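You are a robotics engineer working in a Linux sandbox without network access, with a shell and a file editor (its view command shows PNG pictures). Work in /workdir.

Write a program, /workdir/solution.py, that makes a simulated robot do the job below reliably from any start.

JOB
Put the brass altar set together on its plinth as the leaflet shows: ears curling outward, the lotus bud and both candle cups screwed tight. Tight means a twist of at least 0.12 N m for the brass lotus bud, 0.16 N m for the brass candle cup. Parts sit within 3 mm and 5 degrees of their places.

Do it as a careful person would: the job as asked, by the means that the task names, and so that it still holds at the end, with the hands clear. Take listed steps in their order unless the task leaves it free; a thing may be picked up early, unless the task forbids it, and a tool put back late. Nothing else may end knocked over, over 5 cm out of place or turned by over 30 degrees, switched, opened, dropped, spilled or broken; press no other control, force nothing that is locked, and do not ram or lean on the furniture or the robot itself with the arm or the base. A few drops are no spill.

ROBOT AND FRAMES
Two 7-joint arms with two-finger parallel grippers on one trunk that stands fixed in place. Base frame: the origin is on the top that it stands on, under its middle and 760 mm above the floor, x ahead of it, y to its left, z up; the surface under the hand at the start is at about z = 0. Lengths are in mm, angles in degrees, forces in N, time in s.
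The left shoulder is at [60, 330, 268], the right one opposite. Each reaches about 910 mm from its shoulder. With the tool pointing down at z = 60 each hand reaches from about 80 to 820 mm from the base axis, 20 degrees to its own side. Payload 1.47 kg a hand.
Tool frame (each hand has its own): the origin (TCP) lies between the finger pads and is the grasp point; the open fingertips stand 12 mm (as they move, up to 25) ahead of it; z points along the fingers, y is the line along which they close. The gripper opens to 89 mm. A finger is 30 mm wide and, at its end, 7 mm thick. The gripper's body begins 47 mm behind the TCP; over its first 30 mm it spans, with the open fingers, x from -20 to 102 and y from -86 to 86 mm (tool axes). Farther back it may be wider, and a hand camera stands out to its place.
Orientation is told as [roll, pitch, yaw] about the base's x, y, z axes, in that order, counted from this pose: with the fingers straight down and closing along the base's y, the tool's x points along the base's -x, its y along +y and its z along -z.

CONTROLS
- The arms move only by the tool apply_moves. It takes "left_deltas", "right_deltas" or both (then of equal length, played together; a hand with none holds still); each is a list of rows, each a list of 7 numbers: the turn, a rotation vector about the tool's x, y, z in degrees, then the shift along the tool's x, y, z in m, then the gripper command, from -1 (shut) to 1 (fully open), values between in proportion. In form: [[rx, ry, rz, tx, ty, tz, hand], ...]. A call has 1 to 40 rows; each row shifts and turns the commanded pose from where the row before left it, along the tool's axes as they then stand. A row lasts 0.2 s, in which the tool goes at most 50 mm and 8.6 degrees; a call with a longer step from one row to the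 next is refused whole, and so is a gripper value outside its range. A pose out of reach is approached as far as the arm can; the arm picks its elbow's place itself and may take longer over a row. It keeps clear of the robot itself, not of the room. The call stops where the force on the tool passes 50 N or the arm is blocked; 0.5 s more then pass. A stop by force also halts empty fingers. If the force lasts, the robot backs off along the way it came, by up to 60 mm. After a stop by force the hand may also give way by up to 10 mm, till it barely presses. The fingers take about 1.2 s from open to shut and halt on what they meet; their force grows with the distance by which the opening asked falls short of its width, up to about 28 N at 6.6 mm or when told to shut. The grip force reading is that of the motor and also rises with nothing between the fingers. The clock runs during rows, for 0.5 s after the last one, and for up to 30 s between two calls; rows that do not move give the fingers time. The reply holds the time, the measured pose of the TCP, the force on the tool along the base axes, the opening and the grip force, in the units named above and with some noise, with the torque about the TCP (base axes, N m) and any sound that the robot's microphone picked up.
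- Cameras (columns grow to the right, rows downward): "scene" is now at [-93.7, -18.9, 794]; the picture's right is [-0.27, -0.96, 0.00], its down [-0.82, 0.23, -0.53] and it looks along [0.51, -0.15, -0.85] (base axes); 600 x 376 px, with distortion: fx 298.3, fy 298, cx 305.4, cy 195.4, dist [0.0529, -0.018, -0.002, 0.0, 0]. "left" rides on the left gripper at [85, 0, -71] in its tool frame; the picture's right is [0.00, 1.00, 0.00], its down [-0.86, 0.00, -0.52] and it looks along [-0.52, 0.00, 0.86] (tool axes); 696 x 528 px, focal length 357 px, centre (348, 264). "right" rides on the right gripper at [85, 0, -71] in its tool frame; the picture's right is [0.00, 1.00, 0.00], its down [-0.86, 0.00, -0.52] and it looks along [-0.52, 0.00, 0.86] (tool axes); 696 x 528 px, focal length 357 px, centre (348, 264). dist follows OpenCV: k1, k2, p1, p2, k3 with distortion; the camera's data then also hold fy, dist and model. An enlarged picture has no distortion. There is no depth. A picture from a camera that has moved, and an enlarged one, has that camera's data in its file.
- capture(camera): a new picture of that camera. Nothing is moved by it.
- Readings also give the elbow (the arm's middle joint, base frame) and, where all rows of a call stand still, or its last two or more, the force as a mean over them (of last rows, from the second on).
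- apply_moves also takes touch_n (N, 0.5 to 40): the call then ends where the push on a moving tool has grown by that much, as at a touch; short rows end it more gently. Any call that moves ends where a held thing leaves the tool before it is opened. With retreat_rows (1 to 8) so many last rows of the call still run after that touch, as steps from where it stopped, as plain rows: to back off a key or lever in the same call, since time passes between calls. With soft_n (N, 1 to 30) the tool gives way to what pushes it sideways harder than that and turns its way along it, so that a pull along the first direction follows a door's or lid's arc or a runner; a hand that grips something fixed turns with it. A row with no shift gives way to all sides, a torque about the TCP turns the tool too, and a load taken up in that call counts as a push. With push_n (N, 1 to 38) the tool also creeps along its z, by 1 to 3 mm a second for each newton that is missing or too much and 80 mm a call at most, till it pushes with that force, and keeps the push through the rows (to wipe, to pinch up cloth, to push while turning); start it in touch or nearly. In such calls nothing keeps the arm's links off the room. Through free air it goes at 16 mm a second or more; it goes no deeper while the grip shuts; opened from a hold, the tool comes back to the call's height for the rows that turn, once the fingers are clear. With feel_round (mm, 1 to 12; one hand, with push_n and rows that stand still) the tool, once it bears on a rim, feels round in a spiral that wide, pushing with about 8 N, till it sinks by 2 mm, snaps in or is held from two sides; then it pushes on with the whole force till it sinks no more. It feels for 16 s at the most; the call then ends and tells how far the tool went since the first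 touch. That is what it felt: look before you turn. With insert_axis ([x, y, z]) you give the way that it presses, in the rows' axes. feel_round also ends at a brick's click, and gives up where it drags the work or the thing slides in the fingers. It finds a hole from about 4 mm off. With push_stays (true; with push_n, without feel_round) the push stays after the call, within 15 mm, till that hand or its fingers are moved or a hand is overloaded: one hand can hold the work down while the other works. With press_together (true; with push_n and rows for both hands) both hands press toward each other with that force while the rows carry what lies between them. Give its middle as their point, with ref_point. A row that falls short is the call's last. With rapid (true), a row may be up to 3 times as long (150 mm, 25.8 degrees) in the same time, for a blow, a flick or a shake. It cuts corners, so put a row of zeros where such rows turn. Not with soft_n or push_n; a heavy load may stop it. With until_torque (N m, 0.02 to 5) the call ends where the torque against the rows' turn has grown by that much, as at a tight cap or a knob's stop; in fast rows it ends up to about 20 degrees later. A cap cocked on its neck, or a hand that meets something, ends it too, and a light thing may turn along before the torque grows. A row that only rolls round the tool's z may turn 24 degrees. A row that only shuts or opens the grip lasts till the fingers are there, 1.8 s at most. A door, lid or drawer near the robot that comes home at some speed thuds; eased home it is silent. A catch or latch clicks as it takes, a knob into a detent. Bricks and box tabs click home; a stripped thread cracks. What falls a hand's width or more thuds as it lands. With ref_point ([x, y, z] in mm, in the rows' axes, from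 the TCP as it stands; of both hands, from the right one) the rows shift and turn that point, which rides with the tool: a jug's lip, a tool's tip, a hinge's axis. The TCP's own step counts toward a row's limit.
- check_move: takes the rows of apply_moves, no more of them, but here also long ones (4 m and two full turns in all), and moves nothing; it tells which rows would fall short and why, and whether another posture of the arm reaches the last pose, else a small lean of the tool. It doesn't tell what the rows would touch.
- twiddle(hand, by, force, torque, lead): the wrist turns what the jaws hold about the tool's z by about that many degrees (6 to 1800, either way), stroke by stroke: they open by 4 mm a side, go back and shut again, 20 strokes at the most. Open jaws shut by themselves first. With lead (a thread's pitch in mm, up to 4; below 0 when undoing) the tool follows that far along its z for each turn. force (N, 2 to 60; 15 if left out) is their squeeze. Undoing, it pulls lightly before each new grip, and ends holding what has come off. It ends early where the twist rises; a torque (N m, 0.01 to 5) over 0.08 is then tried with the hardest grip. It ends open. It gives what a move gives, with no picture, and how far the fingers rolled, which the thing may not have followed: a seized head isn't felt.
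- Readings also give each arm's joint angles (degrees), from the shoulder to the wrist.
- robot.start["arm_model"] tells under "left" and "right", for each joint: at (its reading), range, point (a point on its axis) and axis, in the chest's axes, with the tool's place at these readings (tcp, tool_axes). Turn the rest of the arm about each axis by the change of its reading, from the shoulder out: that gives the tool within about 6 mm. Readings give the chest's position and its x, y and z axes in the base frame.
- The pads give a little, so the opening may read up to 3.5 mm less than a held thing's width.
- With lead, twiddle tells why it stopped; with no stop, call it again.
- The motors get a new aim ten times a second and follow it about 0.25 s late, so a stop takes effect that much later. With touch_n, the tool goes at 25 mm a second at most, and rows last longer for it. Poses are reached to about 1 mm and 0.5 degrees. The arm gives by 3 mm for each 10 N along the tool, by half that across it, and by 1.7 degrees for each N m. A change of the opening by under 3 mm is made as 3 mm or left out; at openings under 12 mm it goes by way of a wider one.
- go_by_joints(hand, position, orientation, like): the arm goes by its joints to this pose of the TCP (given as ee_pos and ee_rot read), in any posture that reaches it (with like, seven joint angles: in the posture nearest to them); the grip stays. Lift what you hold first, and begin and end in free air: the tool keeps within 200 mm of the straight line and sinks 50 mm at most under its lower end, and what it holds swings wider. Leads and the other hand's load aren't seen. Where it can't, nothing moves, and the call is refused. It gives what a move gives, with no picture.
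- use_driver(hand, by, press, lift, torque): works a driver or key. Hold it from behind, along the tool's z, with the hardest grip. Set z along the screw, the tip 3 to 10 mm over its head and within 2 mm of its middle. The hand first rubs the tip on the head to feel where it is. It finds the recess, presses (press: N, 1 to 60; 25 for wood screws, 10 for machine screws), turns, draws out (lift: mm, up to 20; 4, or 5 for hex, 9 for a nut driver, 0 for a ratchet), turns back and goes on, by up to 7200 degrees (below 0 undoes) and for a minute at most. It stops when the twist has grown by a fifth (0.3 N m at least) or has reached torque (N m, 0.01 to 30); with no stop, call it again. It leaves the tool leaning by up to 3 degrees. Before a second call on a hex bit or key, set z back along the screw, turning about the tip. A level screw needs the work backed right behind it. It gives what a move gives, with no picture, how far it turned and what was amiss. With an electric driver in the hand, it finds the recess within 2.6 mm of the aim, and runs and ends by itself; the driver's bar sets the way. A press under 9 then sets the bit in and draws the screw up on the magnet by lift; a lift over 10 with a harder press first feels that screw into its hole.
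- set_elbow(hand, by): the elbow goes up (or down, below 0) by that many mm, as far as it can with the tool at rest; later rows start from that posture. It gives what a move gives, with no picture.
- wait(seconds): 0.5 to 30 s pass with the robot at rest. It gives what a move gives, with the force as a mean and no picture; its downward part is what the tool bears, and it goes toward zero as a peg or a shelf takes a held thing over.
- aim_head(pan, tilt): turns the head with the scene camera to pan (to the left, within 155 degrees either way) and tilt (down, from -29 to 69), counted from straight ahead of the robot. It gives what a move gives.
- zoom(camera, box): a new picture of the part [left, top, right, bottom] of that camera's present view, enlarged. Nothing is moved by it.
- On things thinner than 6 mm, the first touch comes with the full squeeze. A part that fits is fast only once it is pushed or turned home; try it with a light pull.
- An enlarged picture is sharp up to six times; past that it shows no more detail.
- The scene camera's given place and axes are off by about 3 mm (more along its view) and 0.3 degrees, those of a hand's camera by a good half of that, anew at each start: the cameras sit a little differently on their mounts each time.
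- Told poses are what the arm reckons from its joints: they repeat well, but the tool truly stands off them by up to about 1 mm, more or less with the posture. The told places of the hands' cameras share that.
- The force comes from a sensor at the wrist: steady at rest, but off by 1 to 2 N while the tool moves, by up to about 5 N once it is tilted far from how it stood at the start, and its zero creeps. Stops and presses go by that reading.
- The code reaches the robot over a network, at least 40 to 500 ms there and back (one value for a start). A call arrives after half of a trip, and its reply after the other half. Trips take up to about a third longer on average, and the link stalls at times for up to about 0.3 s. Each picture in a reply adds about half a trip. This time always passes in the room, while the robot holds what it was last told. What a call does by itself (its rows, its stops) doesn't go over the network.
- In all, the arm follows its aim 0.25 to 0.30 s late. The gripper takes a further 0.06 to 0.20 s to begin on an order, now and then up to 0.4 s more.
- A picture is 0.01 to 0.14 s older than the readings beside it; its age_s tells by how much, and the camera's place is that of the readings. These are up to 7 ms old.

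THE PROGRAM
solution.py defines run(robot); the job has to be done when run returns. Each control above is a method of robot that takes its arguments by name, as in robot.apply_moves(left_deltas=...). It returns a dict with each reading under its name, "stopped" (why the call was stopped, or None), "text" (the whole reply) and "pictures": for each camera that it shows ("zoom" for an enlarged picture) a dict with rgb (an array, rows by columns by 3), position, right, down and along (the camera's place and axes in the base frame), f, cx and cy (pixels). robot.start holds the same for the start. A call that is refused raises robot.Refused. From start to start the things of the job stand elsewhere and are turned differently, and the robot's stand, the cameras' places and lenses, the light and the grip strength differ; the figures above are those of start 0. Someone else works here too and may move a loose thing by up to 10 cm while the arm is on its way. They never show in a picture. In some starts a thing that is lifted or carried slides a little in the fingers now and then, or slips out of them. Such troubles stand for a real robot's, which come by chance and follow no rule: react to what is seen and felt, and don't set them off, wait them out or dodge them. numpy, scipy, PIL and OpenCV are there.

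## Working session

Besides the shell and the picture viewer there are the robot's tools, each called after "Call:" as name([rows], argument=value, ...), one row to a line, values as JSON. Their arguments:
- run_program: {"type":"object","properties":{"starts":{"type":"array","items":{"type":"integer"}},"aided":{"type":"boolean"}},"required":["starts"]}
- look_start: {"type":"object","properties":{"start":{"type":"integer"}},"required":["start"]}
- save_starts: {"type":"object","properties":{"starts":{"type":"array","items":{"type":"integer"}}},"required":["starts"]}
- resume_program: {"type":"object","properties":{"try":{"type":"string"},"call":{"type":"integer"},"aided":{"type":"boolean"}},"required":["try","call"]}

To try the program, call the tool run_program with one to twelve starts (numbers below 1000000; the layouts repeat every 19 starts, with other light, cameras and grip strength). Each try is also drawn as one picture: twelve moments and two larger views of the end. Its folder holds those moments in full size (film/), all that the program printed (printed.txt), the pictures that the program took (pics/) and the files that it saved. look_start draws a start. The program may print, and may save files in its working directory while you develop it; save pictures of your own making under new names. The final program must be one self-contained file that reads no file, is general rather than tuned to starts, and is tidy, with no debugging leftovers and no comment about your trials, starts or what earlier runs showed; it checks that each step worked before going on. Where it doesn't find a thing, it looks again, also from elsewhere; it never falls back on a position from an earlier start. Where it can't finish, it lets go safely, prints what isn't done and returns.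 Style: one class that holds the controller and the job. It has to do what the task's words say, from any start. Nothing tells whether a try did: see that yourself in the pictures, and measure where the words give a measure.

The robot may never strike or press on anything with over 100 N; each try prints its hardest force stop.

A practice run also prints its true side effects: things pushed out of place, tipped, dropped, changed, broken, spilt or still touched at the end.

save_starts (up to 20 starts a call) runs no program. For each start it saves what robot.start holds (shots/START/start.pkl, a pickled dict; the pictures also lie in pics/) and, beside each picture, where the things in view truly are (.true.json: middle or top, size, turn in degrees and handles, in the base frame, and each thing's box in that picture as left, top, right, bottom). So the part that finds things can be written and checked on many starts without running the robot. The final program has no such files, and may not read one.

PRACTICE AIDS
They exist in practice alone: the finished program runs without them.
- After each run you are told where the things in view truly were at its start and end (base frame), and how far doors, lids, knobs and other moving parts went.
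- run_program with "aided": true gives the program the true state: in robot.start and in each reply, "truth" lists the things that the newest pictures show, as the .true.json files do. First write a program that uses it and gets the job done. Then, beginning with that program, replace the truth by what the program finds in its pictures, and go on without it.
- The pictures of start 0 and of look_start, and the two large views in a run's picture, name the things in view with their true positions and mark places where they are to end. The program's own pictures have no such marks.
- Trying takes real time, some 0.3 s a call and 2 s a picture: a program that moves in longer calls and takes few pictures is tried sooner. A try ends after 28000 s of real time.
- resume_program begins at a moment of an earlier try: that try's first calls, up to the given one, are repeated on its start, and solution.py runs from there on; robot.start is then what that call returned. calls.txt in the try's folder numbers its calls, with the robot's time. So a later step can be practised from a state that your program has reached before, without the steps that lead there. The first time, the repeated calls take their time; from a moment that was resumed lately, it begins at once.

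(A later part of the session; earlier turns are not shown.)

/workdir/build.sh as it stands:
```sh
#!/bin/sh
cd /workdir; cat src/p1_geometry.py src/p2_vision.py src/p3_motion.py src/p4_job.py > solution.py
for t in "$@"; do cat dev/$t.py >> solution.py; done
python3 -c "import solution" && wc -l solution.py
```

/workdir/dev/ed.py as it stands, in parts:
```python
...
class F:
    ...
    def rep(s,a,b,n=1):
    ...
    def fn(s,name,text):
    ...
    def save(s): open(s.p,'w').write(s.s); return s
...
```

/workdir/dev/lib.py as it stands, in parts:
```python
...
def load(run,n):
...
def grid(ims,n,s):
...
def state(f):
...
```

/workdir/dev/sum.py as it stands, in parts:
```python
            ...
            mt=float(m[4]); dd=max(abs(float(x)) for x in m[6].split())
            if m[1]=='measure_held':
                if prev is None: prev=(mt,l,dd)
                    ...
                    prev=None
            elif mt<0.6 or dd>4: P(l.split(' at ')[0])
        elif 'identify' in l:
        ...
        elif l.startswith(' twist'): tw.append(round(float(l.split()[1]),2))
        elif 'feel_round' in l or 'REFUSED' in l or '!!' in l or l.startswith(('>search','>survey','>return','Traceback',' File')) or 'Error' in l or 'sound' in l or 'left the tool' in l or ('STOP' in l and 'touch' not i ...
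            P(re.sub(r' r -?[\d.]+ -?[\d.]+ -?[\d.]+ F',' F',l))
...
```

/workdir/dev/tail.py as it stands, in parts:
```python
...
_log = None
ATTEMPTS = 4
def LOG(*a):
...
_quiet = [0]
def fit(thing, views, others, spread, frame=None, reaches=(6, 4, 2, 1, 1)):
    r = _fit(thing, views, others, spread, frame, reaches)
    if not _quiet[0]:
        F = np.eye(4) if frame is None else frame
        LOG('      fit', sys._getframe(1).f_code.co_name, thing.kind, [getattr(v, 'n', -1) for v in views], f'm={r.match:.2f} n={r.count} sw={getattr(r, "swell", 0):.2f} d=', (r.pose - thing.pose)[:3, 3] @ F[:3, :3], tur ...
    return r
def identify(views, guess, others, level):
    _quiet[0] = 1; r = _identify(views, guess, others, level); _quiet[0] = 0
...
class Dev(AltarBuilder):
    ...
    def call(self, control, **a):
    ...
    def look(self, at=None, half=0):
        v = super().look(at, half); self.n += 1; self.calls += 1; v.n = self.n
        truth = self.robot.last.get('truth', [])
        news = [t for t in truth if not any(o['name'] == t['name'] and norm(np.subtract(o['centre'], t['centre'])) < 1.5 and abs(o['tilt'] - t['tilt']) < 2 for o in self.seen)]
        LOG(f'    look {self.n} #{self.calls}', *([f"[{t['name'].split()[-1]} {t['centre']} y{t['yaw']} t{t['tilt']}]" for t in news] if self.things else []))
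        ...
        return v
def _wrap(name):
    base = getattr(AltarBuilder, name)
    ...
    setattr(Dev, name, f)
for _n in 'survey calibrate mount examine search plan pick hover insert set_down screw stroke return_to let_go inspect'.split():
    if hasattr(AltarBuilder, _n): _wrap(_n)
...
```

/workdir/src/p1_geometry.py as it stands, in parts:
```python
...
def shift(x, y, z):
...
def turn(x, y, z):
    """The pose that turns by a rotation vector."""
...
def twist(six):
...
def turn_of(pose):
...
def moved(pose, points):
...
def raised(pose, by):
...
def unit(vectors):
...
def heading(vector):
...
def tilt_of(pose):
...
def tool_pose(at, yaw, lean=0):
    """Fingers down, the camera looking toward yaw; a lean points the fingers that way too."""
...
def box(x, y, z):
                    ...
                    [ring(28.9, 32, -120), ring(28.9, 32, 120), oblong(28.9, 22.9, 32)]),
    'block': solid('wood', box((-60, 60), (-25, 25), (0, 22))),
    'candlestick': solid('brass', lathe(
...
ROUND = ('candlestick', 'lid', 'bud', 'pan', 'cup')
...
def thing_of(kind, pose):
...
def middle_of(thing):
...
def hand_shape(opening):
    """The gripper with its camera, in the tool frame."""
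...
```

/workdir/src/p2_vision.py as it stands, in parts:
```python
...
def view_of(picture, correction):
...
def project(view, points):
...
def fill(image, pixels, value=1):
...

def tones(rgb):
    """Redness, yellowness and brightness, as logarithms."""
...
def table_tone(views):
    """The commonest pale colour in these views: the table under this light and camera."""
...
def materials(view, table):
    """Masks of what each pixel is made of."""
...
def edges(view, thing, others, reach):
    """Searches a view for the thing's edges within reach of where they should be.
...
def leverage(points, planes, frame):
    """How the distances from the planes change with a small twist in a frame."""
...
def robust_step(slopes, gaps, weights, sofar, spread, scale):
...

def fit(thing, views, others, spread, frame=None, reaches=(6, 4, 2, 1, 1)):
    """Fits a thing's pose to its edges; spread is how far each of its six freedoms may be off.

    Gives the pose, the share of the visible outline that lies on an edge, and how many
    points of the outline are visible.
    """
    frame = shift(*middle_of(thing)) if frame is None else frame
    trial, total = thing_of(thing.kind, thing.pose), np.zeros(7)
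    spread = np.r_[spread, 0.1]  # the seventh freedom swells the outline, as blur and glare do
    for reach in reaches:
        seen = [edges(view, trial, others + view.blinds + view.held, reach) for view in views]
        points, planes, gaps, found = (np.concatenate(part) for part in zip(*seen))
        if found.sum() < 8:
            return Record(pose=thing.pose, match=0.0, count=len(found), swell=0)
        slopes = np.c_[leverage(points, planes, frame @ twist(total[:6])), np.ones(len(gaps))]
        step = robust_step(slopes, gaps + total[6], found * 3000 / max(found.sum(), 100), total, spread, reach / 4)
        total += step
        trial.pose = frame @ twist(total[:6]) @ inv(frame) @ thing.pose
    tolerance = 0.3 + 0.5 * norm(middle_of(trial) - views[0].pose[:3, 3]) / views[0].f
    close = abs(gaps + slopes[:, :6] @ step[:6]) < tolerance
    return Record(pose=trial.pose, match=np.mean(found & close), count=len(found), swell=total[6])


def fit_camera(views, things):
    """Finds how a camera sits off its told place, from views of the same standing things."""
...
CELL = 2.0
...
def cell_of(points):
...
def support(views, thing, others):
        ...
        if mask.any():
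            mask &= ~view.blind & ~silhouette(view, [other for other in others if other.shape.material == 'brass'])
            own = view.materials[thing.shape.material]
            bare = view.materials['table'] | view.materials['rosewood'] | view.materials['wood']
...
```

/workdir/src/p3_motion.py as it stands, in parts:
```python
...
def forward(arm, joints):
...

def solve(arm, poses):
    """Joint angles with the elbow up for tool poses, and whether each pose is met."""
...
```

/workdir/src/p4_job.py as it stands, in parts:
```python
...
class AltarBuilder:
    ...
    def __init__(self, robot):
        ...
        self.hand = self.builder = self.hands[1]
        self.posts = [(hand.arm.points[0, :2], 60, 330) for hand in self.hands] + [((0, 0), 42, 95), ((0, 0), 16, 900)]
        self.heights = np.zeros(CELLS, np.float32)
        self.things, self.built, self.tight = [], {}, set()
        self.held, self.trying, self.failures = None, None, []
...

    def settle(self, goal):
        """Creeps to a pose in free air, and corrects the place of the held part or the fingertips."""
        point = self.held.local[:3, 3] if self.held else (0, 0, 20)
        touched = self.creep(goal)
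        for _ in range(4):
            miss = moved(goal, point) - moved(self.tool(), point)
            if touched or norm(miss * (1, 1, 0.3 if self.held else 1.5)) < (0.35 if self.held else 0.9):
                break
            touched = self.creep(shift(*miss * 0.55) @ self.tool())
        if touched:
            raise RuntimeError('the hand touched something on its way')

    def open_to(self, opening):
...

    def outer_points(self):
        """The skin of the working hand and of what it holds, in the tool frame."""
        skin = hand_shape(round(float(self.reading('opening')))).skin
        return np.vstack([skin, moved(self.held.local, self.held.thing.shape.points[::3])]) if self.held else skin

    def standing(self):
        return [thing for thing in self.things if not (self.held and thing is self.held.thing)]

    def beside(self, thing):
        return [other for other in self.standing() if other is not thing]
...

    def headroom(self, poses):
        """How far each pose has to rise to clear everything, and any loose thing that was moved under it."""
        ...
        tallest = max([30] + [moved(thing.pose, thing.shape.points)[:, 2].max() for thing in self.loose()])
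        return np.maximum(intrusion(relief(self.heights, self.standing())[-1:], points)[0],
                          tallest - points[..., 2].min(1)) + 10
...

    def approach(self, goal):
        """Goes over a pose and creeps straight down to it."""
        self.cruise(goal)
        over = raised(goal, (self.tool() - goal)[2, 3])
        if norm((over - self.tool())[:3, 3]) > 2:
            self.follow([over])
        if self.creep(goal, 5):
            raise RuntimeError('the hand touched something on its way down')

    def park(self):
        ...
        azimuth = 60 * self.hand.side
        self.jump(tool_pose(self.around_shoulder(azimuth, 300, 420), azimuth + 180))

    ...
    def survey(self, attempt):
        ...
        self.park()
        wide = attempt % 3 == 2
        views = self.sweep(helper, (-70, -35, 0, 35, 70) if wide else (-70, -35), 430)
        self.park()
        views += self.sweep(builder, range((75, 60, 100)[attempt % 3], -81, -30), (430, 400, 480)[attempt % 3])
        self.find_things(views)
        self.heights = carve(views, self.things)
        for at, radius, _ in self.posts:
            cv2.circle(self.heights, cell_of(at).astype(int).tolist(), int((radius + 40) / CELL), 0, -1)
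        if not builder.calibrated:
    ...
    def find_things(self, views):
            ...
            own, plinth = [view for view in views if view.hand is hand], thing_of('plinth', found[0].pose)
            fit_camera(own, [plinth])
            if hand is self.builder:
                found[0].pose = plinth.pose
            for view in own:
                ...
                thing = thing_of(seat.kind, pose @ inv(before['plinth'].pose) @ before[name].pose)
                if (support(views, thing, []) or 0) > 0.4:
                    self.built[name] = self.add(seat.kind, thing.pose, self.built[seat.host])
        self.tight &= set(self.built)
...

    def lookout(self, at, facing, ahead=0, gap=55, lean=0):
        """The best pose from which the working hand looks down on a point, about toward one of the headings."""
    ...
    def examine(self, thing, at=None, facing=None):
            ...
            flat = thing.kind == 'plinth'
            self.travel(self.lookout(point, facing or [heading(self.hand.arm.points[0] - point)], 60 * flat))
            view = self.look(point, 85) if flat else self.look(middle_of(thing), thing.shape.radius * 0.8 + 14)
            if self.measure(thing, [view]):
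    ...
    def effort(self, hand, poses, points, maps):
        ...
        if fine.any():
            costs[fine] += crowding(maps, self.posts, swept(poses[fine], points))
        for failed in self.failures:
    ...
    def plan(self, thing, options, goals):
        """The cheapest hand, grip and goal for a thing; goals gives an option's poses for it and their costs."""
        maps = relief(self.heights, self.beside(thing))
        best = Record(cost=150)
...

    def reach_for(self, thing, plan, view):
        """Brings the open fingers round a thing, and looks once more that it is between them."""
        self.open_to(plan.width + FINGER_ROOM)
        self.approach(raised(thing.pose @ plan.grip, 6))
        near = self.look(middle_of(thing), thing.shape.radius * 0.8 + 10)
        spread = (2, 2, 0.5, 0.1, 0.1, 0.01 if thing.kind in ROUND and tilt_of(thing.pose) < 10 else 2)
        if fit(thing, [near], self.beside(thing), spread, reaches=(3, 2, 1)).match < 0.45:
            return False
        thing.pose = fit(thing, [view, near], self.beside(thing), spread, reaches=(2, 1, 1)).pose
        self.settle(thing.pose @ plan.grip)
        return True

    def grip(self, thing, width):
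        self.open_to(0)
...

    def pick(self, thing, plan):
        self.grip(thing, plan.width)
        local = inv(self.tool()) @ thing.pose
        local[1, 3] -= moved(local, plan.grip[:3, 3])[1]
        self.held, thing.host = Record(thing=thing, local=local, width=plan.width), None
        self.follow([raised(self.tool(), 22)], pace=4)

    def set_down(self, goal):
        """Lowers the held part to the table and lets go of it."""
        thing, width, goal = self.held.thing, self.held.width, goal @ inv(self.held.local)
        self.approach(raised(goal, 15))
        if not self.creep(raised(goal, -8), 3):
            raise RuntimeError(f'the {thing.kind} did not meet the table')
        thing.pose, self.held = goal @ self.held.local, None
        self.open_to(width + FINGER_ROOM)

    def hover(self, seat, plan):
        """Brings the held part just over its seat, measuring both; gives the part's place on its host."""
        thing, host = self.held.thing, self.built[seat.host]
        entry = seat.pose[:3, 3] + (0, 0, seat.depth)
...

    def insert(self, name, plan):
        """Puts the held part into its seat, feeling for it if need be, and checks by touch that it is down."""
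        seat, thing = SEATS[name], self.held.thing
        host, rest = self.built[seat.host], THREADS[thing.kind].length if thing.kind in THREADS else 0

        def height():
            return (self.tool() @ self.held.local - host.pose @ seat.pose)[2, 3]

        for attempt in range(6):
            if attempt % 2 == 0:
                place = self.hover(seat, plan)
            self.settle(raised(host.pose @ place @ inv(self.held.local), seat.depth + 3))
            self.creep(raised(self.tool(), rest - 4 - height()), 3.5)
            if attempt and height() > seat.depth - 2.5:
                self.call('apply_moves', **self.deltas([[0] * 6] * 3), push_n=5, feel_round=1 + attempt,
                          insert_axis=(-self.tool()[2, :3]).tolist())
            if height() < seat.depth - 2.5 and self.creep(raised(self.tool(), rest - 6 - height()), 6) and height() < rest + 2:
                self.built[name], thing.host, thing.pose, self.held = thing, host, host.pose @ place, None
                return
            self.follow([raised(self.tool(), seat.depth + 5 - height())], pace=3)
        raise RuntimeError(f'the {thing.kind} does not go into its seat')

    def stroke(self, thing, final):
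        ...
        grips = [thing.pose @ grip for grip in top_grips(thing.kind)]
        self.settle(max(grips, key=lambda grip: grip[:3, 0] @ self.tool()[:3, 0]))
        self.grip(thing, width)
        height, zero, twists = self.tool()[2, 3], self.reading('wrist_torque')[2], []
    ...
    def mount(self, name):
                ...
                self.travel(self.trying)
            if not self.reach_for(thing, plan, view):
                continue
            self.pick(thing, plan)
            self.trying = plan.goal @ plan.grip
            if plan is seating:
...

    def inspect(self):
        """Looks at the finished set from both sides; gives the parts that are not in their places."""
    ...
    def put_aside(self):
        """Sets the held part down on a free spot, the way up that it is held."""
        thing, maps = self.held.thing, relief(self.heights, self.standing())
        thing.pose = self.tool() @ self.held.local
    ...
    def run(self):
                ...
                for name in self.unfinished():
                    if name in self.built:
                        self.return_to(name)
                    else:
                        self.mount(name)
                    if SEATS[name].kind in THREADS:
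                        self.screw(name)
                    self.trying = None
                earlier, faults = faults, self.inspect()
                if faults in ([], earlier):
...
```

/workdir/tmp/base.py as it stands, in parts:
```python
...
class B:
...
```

View /workdir/tmp/a.png

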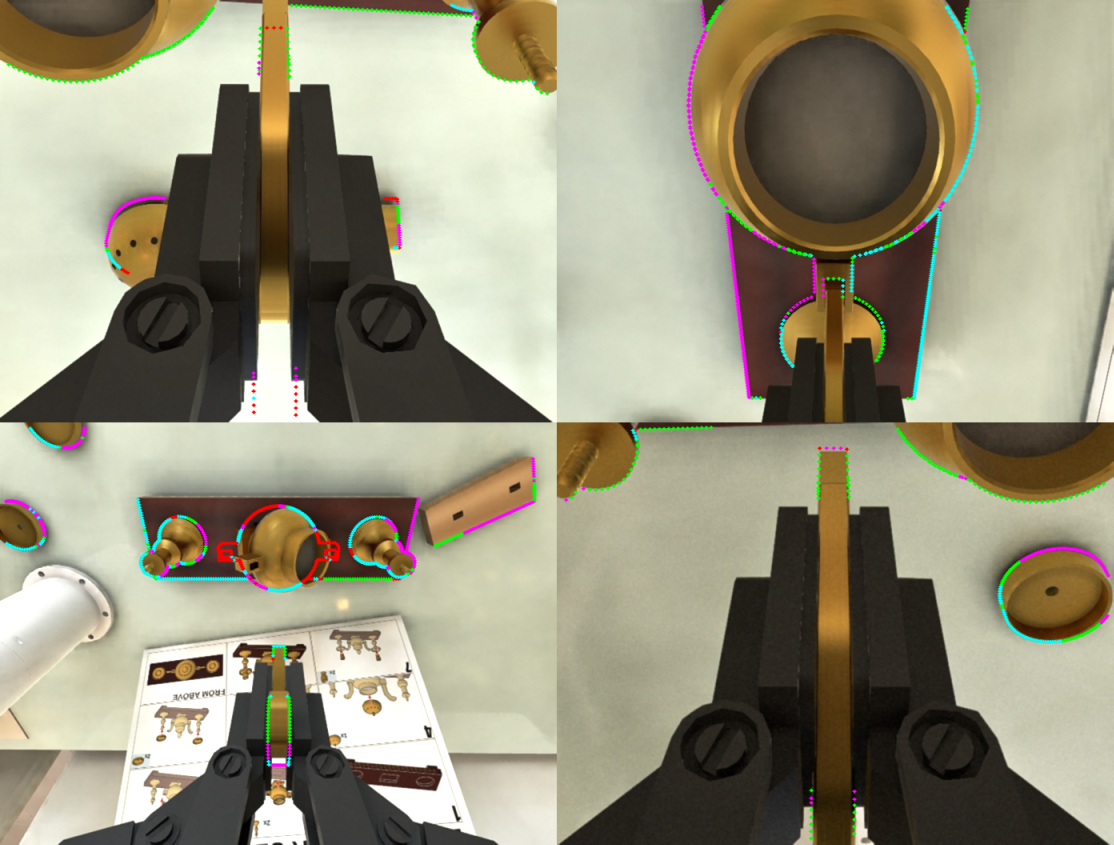

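```bash
cd /workdir/dev; python3 - <<'E'
from ed import *
f=F(2)
f.fn('fit','''
def fit(thing, views, others, spread, frame=None, reaches=(6, 4, 2, 1, 1)):
    """Fits a thing's pose to its edges; spread is how far each of its six freedoms may be off.

    Gives the pose, how many points of the outline are visible, the share of them that lie
    on an edge, and that share for the upper and lower ends of the outline alone.
    """
    frame = shift(*middle_of(thing)) if frame is None else frame
    trial, total = thing_of(thing.kind, thing.pose), np.zeros(7)
    spread = np.r_[spread, 0.1]  # the seventh freedom swells the outline, as blur and glare do
    for reach in reaches:
        seen = [edges(view, trial, others + view.blinds + view.held, reach) for view in views]
        points, planes, gaps, found = (np.concatenate(part) for part in zip(*seen))
        if found.sum() < 8:
            return Record(pose=thing.pose, count=len(found), match=0.0, ends=0.0)
        slopes = np.c_[leverage(points, planes, frame @ twist(total[:6])), np.ones(len(gaps))]
        step = robust_step(slopes, gaps + total[6], found * 3000 / max(found.sum(), 100), total, spread, reach / 4)
        total += step
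        trial.pose = frame @ twist(total[:6]) @ inv(frame) @ thing.pose
    tolerance = 0.3 + 0.5 * norm(middle_of(trial) - views[0].pose[:3, 3]) / views[0].f
    good = found & (abs(gaps + slopes[:, :6] @ step[:6]) < tolerance)
    ends = abs(planes @ views[0].pose[:3, 0]) < 0.7
    return Record(pose=trial.pose, count=len(good), match=good.mean(), ends=good[ends].sum() / max(ends.sum(), 1))
''')
f.rep('''def tones(rgb):''','''def chain_mask(view, chains):
    """The pixels that chains of balls cover; each chain has rows of x, y, z and radius."""
    mask = np.zeros(view.rgb.shape[:2], np.uint8)
    ball = unit(np.array(list(product((-1, 0, 1), repeat=3)), float))
    for link in (np.linspace(a, b, 12) for chain in chains for a, b in zip(chain, chain[1:])):
        for *centre, radius in link[moved(inv(view.pose), link[:, :3])[:, 2] > link[:, 3] + 20]:
            fill(mask, project(view, centre + radius * ball))
    return mask > 0


def tones(rgb):''')
E
cat > t2.py <<'E'
from lib import *
def mh(v):
    t=v.held[0]; v.held=[]; tr=min(v.truth,key=lambda x:norm(x['centre']-middle_of(t))); fr=v.tool@shift(0,0,15)
    q=fit(t,[v],v.things,(1, 0.5, 0.1, 0.05, .1, 0.2),fr,(3,2,1,1)); print(v.n,t.kind,'firm',round(q.match,2),round(q.ends,2),q.count,'true d',(tr['centre']-middle_of(t))@v.tool[:3,:3],tr['tilt'])
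    for drop in (0,8,16,24):
        t0=time.time(); q=fit(thing_of(t.kind,raised(t.pose,-drop)),[v],v.things,(2, 0.5, 8, 0.1, 6, 0.2),fr,(7, 5, 3, 2, 1, 1))
        print('   ',drop,round(q.match,2),round(q.ends,2),q.count,(moved(q.pose,t.shape.middle)-middle_of(t))@v.tool[:3,:3],round(tilt_of(q.pose),1),round(time.time()-t0,2))
for r,n in (('018_start25',33),('016*',38),('016*',43),('018_start24',33),('016*',48),('018_start24',19)): mh(load(r,n))
E
python3 t2.py
```

```text
33 ear firm 0.59 0.0 39 true d [-3.05  0.76 22.42] 5
    0 0.61 0.0 38 [-0.8   0.22  0.63] 0.7 0.02
    8 0.76 0.0 34 [-0.82  0.2   3.19] 0.4 0.02
    16 0.97 0.8 36 [-0.68  0.16 22.17] 0.5 0.02
    24 0.97 0.8 37 [-0.96  0.16 22.36] 0.7 0.02
38 ear firm 0.92 1.0 38 true d [ 0.02 -0.59  0.46] 0
    0 0.97 1.0 37 [-1.03  0.12 -2.04] 3.2 0.02
    8 0.76 0.0 34 [-0.28  0.12 -0.09] 2.6 0.02
    16 0.97 1.0 35 [-1.54  0.13  2.67] 2.1 0.02
    24 0.46 0.0 35 [-0.23  0.07 23.79] 0.7 0.02
43 ear firm 0.97 1.0 38 true d [ 0.12 -0.71 -0.3 ] 0
    0 1.0 1.0 38 [-0.61  0.14 -2.51] 4.2 0.02
    8 0.88 0.56 32 [-1.49  0.08  9.95] 9.7 0.02
    16 1.0 1.0 32 [-1.26  0.17  2.4 ] 1.6 0.02
    24 0.47 0.0 34 [ 0.01  0.1  23.68] 0.5 0.02
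33 ear firm 0.77 0.78 69 true d [ 0.4   0.43 -0.63] 0
    0 0.87 0.94 67 [-1.   -0.09  0.87] 0.5 0.02
    8 0.81 0.88 67 [-0.06 -0.09  0.02] 1.0 0.02
    16 0.85 0.88 62 [ 0.22 -0.08  2.56] 3.7 0.02
    24 0.31 0.0 58 [-2.6  -0.05 54.68] 6.2 0.02
48 lid firm 0.24 0.16 192 true d [ 0.96 -0.35  0.45] 1
    0 0.78 0.91 192 [ 0.62  0.12 -1.21] 3.6 0.04
    8 0.78 0.91 193 [ 0.6   0.12 -1.18] 3.7 0.04
    16 0.79 0.9 192 [ 0.57  0.12 -1.12] 3.8 0.04
    24 0.28 0.14 183 [-2.64  0.15  3.95] 7.6 0.04
19 candlestick firm 0.61 0.54 107 true d [ 0.31  0.43 -1.29] 0
    0 0.79 0.71 107 [ 1.74  0.02 -1.68] 0.8 0.04
    8 0.79 0.69 108 [ 1.68  0.04 -1.72] 0.7 0.04
    16 0.79 0.71 107 [ 1.61  0.01 -1.5 ] 0.7 0.04
    24 0.44 0.23 123 [ 6.5  -0.08  0.71] 6.7 0.04
```

```bash
cd /workdir/dev; python3 - <<'E'
from ed import *
F(1).rep("box((-60, 60), (-25, 25), (0, 22))),","box((-60, 60), (-25, 25), (0, 22))),")
F(2).rep("if other.shape.material == 'brass'])\n","if other.shape.material == 'brass'], 2)\n")
f=F(4)
f.rep("""        self.posts = [(hand.arm.points[0, :2], 60, 330) for hand in self.hands] + [((0, 0), 42, 95), ((0, 0), 16, 900)]
""","""        for hand, other in zip(self.hands, self.hands[::-1]):
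            hand.posts = [(hand.arm.points[0, :2], 60, 330), (other.arm.points[0, :2], 75, 700),
                          ((0, 0), 42, 95), ((0, 0), 16, 900)]
""")
f.rep("""        for at, radius, _ in self.posts:
            cv2.circle(self.heights, cell_of(at).astype(int).tolist(), int((radius + 40) / CELL), 0, -1)""","""        for at, radius, _ in builder.posts:
            cv2.circle(self.heights, cell_of(at).astype(int).tolist(), int((radius + 40) / CELL), 0, -1)""")
f.rep("crowding(maps, self.posts,","crowding(maps, hand.posts,")
f.rep("self.around_shoulder(azimuth, 300, 420), azimuth + 180))","self.around_shoulder(azimuth, 450, 420), azimuth + 180))")
f.rep("self.things, self.built, self.tight = [], {}, set()","self.things, self.built, self.begun, self.tight = [], {}, set(), set()")
f.fn('settle','''
    def settle(self, goal):
        """Creeps to a pose and corrects the place of the held part or the fingertips; tells whether it touched."""
        point = self.held.local[:3, 3] if self.held else (0, 0, 20)
        touched = self.creep(goal)
        for _ in range(4):
            miss = moved(goal, point) - moved(self.tool(), point)
            if touched or norm(miss * (1, 1, 0.3 if self.held else 1.5)) < (0.35 if self.held else 0.9):
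                break
            touched = self.creep(shift(*miss * 0.55) @ self.tool())
        return touched
''')
f.fn('approach','''
    def approach(self, goal):
        """Goes over a pose and creeps straight down to it; tells whether the hand touched something."""
        self.cruise(goal)
        over = raised(goal, (self.tool() - goal)[2, 3])
        if norm((over - self.tool())[:3, 3]) > 2:
            self.follow([over])
        return self.creep(goal, 4 if self.held else 5)
''')
f.fn('outer_points','''
    def outer_points(self):
        """The skin of the working hand and of what it holds, in the tool frame, with room for that to slide."""
        skin = hand_shape(round(float(self.reading('opening')))).skin
        if not self.held:
            return skin
        load = moved(self.held.local, self.held.thing.shape.points[::3])
        return np.vstack([skin, load, load - 12 * self.tool()[2, :3]])
''')
f.fn('sweep','''
    def sweep(self, hand, stations):
        """Views from high poses round a hand's shoulder, each given by azimuth, radius and lean."""
        self.hand, views = hand, []
        for azimuth, radius, lean in stations:
            azimuth *= hand.side
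            with suppress(self.robot.Refused):
                self.jump(tool_pose(self.around_shoulder(azimuth, radius, 420), azimuth + 180, lean))
                views.append(self.look())
                views[-1].blind |= chain_mask(views[-1], [
                    arm_chain(other.arm, self.state[f'{other.name}_joint angles']) for other in self.hands])
        for view in views:
            view.tone = hand.tone = hand.tone or table_tone(views[:6])
            view.materials = materials(view, hand.tone)
        return views
''')
F(3).rep('''def solve(arm, poses):''','''def arm_chain(arm, joints):
    """The arm from the table to its wrist, as a chain of balls."""
    points = forward(arm, np.array([joints]))[1][0]
    return np.c_[[points[0] * (1, 1, 0.2), *points[1:6]], (50, 70, 65, 65, 50, 50)]


def solve(arm, poses):''')
f.rep("""        wide = attempt % 3 == 2
        views = self.sweep(helper, (-70, -35, 0, 35, 70) if wide else (-70, -35), 430)
        self.park()
        views += self.sweep(builder, range((75, 60, 100)[attempt % 3], -81, -30), (430, 400, 480)[attempt % 3])
""","""        first, last, radius = ((75, -30, 430), (60, -30, 400), (100, 75, 480))[attempt % 3]
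        views = self.sweep(helper, [(azimuth, 430, -25) for azimuth in range(-70, last, 35)])
        self.park()
        views += self.sweep(builder, [(azimuth, radius, -25) for azimuth in range(first, -81, -30)]
                            + [(azimuth, radius - 70, 0) for azimuth in range(first - 135, first, 60)])
""")
f.rep("""                if (support(views, thing, []) or 0) > 0.4:
""","""                share = support(views, thing, self.things)
                if share is None or share > 0.3:
""")
f.rep("""            fit_camera(own, [plinth])
""","""            if own:
                fit_camera(own, [plinth])
""")
f.fn('measure_held','''
    def fit_held(self, sway=6):
        """Looks how the held part lies in the fingers; tells whether it is seen to lie as it did."""
        thing = thing_of(self.held.thing.kind, self.tool() @ self.held.local)
        view = self.look(middle_of(thing), thing.shape.radius + 16)
        (thing,), view.held, pads = view.held, [], view.tool @ shift(0, 0, 15)
        spread = 1, 0.5, 0.1, 0.05, 1.5 if thing.kind == 'candlestick' else 0.1, 0.2
        results = [fit(thing, [view], self.standing(), spread, pads, (3, 2, 1, 1))]
        for drop in range(-4, 33, 6):
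            results.append(fit(thing_of(thing.kind, raised(thing.pose, -drop)), [view], self.standing(),
                               (3, 0.5, 8, 0.1, sway, 0.2), pads, (7, 5, 3, 2, 1, 1)))
        best = max(results, key=lambda result: result.match + result.ends + 0.25 * (result is results[0]))
        if best.match < 0.55 or best.count < 25:
            return False
        self.held.local = inv(view.tool) @ best.pose
        return norm((best.pose - thing.pose)[:3, 3]) < 2
''')
f.rep('''    def lookout(self''','''    def show_ear(self):
        """Finds how the held ear has turned in the fingers with the scene camera; the hand's sees only its edge."""
        eye = np.array(self.robot.start['pictures']['scene']['position'])
        at = self.around_shoulder(-25 * self.hand.side, 500, 260)
        poses = np.array([tool_pose(at, heading(at - eye) + side) for side in (90, -90)])
        self.cruise(poses[strain(self.hand.arm, poses).argmin()])
        self.fit_held(0.1)
        ear = thing_of('ear', self.tool() @ self.held.local)
        sight = middle_of(ear) - eye
        self.call('aim_head', pan=float(heading(sight)), tilt=float(np.degrees(np.arcsin(-unit(sight)[2]))))
        size = np.array(np.shape(self.robot.start['pictures']['scene']['rgb'])[1::-1])
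        view = view_of(self.robot.zoom(camera='scene', box=[*size * 0.41, *size * 0.59])['pictures']['zoom'], np.eye(4))
        view.tone, view.held = self.hand.tone, []
        view.blinds = [Record(shape=hand_shape(self.held.width).fingers, pose=self.tool())]
        pads = self.tool() @ shift(0, 0, 15)
        for reaches in (14, 10, 7, 4, 2), (5, 3, 2, 1, 1):
            result = fit(ear, [view], self.standing(), (10, 0.1, 10, 0.1, 12, 0.1), pads, reaches)
            view.pose = shift(*(ear.pose - result.pose)[:3, 3]) @ view.pose
        if result.match > 0.5:
            swung = turn_of(inv(pads) @ result.pose @ inv(ear.pose) @ pads)[1]
            self.held.local = inv(self.tool()) @ pads @ turn(0, swung, 0) @ inv(pads) @ ear.pose
            self.fit_held(0.1)

    def lookout(self''')
f.rep("""            self.travel(self.lookout(point, facing or [heading(self.hand.arm.points[0] - point)], 60 * flat))
""","""            self.trying = self.lookout(point, facing or [heading(self.hand.arm.points[0] - point)], 60 * flat)
            self.travel(self.trying)
""")
f.fn('reach_for','''
    def reach_for(self, thing, plan, view):
        """Brings the open fingers round a thing, and looks once more that it is between them."""
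        self.open_to(plan.width + FINGER_ROOM)
        if self.approach(raised(thing.pose @ plan.grip, 6)):
            return False
        near = self.look(middle_of(thing), thing.shape.radius * 0.8 + 10)
        spread = (2, 2, 0.3, 0.1, 0.1, 0.01 if thing.kind in ROUND and tilt_of(thing.pose) < 10 else 2)
        if fit(thing, [near], self.beside(thing), spread, reaches=(3, 2, 1)).match < 0.45:
            return False
        thing.pose = fit(thing, [view, near], self.beside(thing), spread, reaches=(2, 1, 1)).pose
        return not self.settle(thing.pose @ plan.grip)
''')
f.fn('pick','''
    def pick(self, thing, plan):
        self.grip(thing, plan.width)
        local = inv(self.tool()) @ thing.pose
        local[1, 3] -= moved(local, plan.grip[:3, 3])[1]
        self.held = Record(thing=thing, local=local, width=plan.width, slot=thing.host and thing.pose)
        thing.host = None
        self.follow([raised(self.tool(), 22)], pace=4)
''')
f.fn('set_down','''
    def set_down(self, goal):
        """Lowers the held part to a pose in which it rests, and lets go of it."""
        thing, width = self.held.thing, self.held.width
        self.cruise(goal @ inv(self.held.local))
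        self.fit_held()
        pose = goal @ inv(self.held.local)
        if not (self.approach(raised(pose, 20)) or self.creep(raised(pose, -8), 3)):
            raise RuntimeError(f'the {thing.kind} did not meet the table')
        thing.pose, self.held = goal, None
        self.open_to(width + FINGER_ROOM)
''')
f.fn('hover','''
    def hover(self, seat, plan, doubtful):
        """Brings the held part just over its seat, measuring both; gives the part's place on its host."""
        thing, host = self.held.thing, self.built[seat.host]
        entry = seat.pose[:3, 3] + (0, 0, seat.depth)
        across = heading(self.built['plinth'].pose[:3, 1])
        facing = [heading((plan.goal @ plan.grip)[:3, 1]) - 90] if seat.host == 'plinth' else [across, across + 180]
        places = np.array([seat.pose @ spin for spin in symmetries(thing.kind)])
        edge_on = plan.width == HOLDS['ear'].width
        for attempt in range(5):
            if doubtful and edge_on:
                self.show_ear()
            view = self.examine(host, entry, facing)
            doubtful = not self.fit_held(0.1 if edge_on else 6) and attempt < 3
            if doubtful and edge_on:
                continue
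            poses = host.pose @ places @ inv(self.held.local)
            costs = self.effort(self.hand, poses, hand_shape(plan.width + FINGER_ROOM).skin, self.maps())
            best = np.argmin(costs + norm(turn_of(inv(self.tool()) @ poses), axis=1) / 60)
            self.trying, self.held.weight = poses[best], -self.reading('wrist_force')[2]
            if costs[best] > 120:
                raise RuntimeError(f'the seat of the {thing.kind} is out of reach')
            touched = self.approach(raised(poses[best], seat.depth + 12))
            near = self.look(moved(host.pose, entry if seat.host == 'plinth' else (entry + host.shape.middle) / 2), 75)
            if not touched and self.measure(host, [near], 0.4, False) and self.measure(host, [view, near]):
                return places[best]
            self.withdraw(15)
        raise RuntimeError(f'the {thing.kind} cannot be brought over its seat')

    def withdraw(self, by):
        """Lifts the held part slowly; a part that is wedged is let straighten itself first."""
        self.follow([raised(self.tool(), 3)], pace=1.5)
        if -self.reading('wrist_force')[2] > self.held.weight + 1.3:
            self.follow([raised(self.tool(), -3)], pace=1.5)
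            kind, width, self.held = self.held.thing.kind, self.held.width, None
            self.open_to(width + FINGER_ROOM)
            raise RuntimeError(f'the {kind} was wedged in its seat')
        self.follow([raised(self.tool(), by)], pace=3)
''')
f.fn('insert','''
    def insert(self, name, plan):
        """Puts the held part into its seat, feeling for it if need be, and checks by touch that it is down."""
        seat, thing = SEATS[name], self.held.thing
        host, rest = self.built[seat.host], THREADS[thing.kind].length if thing.kind in THREADS else 0

        def height():
            return (self.tool() @ self.held.local - host.pose @ seat.pose)[2, 3]

        for attempt in range(5):
            place = self.hover(seat, plan, attempt > 0)
            if not self.settle(raised(host.pose @ place @ inv(self.held.local), seat.depth + 3)):
                self.creep(raised(self.tool(), rest - 4 - height()), 3.5)
            if attempt and abs(height() - seat.depth) < 2.5:
                self.call('apply_moves', **self.deltas([[0] * 6] * 3), push_n=5, feel_round=1 + attempt,
                          insert_axis=(-self.tool()[2, :3]).tolist())
            if height() < seat.depth - 2.5 and self.creep(raised(self.tool(), rest - 6 - height()), 6) and height() < rest + 2:
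                self.built[name], thing.host, thing.pose, self.held = thing, host, host.pose @ place, None
                return
            self.withdraw(max(seat.depth + 2 - height(), 2))
        raise RuntimeError(f'the {thing.kind} does not go into its seat')
''')
f.rep("relief(self.heights, self.standing())","self.maps()",0).rep("relief(self.heights, self.beside(thing))","self.maps(thing)",0)
f.rep('''    def headroom(self''','''    def maps(self, without=None):
        return relief(self.heights, self.beside(without))

    def headroom(self''')
f.rep("""        self.settle(max(grips, key=lambda grip: grip[:3, 0] @ self.tool()[:3, 0]))
""","""        if self.settle(max(grips, key=lambda grip: grip[:3, 0] @ self.tool()[:3, 0])):
            raise RuntimeError(f'the {thing.kind} is not where it was')
""")
f.rep("""            if not self.reach_for(thing, plan, view):
                continue
""","""            if not self.reach_for(thing, plan, view):
                self.failures.append(self.trying)
                continue
""")
f.fn('return_to','''
    def look_at_seat(self, name):
        """Looks whether a part that was lost on its way has fallen into its seat."""
        seat = SEATS[name]
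        host = self.built[seat.host]
        self.use(self.builder)
        thing = self.add(seat.kind, host.pose @ seat.pose, host)
        across = heading(self.built['plinth'].pose[:3, 1])
        self.travel(self.lookout(middle_of(thing), [across, across + 180], gap=90, lean=30))
        view = self.look(middle_of(thing), thing.shape.radius + 15)
        if fit(thing, [view], self.beside(thing), (1, 1, 4 if seat.kind in THREADS else 1, 0.5, 0.5, 0.5)).match > 0.6:
            self.built[name] = thing
        else:
            self.things = self.beside(thing)

    def return_to(self, name):
        """Brings the fingers round a part that is in its seat."""
        thing, seat = self.built[name], SEATS[name]
        self.use(self.builder)
        self.examine(self.built['plinth'], moved(inv(self.built['plinth'].pose), middle_of(thing)) * (1, 1, 0.3))
        plan = self.plan_seating(thing, seat)
        if not plan or plan.hand is not self.hand:
            raise RuntimeError(f'the {name} is out of reach')
        self.open_to(plan.width + FINGER_ROOM)
        if self.approach(raised(thing.pose @ plan.grip, 4)):
            raise RuntimeError(f'the {name} is not where it was')
''')
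f.rep("""                    if name in self.built:
                        self.return_to(name)
                    else:
                        self.mount(name)
                    if SEATS[name].kind in THREADS:
                        self.screw(name)
                    self.trying = None
""","""                    self.step(name)
""")
f.rep('''    def inspect(self''','''    def step(self, name):
        """Does one step of the leaflet, or what is left of it."""
        screwed = SEATS[name].kind in THREADS
        if name in self.begun and name not in self.built:
            self.look_at_seat(name)
        self.begun.add(name)
        if name not in self.built:
            self.mount(name)
        elif screwed:
            self.return_to(name)
        if screwed:
            self.screw(name)
        self.trying = None

    def inspect(self''')
f.rep('''        """Sets the held part down on a free spot, the way up that it is held."""
''','''        """Puts an ear back into its slot, or sets a part down on a free spot, the way up that it is held."""
        if self.held.slot is not None:
            self.set_down(self.held.slot)
            return
''')
t=F('/workdir/dev/tail.py')
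t.rep("""        return r
    def look(""","""        self.watch(r.get('truth', []))
        if control == 'aim_head': self.calls += 1
        return r
    def watch(self, truth):
        mine = None
        if self.held:
            est = middle_of(thing_of(self.held.thing.kind, self.tool() @ self.held.local))
            c = [t for t in truth if t['name'].split()[-1] == self.held.thing.kind and norm(t['centre'] - est) < 50]
            if c:
                mine = min(c, key=lambda t: norm(t['centre'] - est)); loc = moved(inv(self.tool()), mine['centre'])
                if norm(loc - getattr(self.held, 'true', loc)) > 3: LOG('    SLID', self.held.thing.kind, loc - self.held.true, 'tilt', mine['tilt']); self.held.true = loc
                if not hasattr(self.held, 'true'): self.held.true = loc
        last, self.last_truth = getattr(self, 'last_truth', []), [t for t in truth]
        if [t['name'] for t in last] == [t['name'] for t in truth]:
            for a, b in zip(last, truth):
                if b is not mine and norm(np.subtract(a['centre'], b['centre'])) > 5: LOG('    MOVED', a['name'], a['centre'], b['centre'], 'yaw', a['yaw'], b['yaw'], 'tilt', b['tilt'])
    def look(""")
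t.rep("""        truth = self.robot.last.get('truth', [])
""","""        truth = self.last_truth = self.robot.last.get('truth', [])
""")
t.rep("screw stroke return_to","screw stroke show_ear look_at_seat return_to").rep("ATTEMPTS = 4","ATTEMPTS = 5")
s=F('/workdir/dev/sum.py')
s.s=s.s[:s.s.index("            if m[1]=='measure_held'")]+'''            if m[1]=='fit_held': pass
'''+s.s[s.s.index("            elif mt<0.6"):]; s.save()
s.rep("' File')","' File',' SLID',' MOVED',' HELD','>show','>look_at')").rep("mt<0.6 or","mt<0.55 or")
t.rep("    if not _quiet[0]:","    if not _quiet[0] and sys._getframe(1).f_code.co_name != 'fit_held':")
t.rep("def _wrap(name):","""    def fit_held(self, *a):
        was = self.held.local; r = super().fit_held(*a)
        est = middle_of(thing_of(self.held.thing.kind, self.tool() @ self.held.local)); tr = min(self.last_truth, key=lambda t: norm(t['centre'] - est), default=None)
        LOG('    held' if r else '    HELD', self.held.thing.kind, self.n, 'd', (self.held.local - was)[:3, 3], round(turn_of(self.held.local @ inv(was))[1], 1), tr and ('err', (tr['centre'] - est) @ self.tool()[:3, :3], 'tilt', tr['tilt'], round(tilt_of(self.tool() @ self.held.local))))
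        return r
def _wrap(name):""")
F('/workdir/dev/plan1.py').rep("b.posts","b.builder.posts")
E
cd ..; ./build.sh tail; python3 - <<'E'
import sys; sys.path.insert(0,'dev')
from lib import *
b=state('018_start25/survey_140.pkl'); print(arm_chain(b.hand.arm,[0,0,0,90,0,90,0]))
v=load('018_start22',1); m=chain_mask(v,[arm_chain(b.hand.arm,solve(b.hand.arm,[tool_pose(b.around_shoulder(-60,300,420),120)])[0][0])]); im=v.rgb[...,::-1].astype(np.uint8); im[m]//=2; grid([im],1,.8)
E
```

```text
1650 solution.py
[[  59.8  -330.1    53.6    50.  ]
 [  59.8  -330.1   268.     70.  ]
 [  59.83 -330.11  560.99   65.  ]
 [ 112.33 -330.14  561.05   65.  ]
 [ 454.82 -330.14  638.59   50.  ]
 [ 454.82 -330.14  638.59   50.  ]]
```

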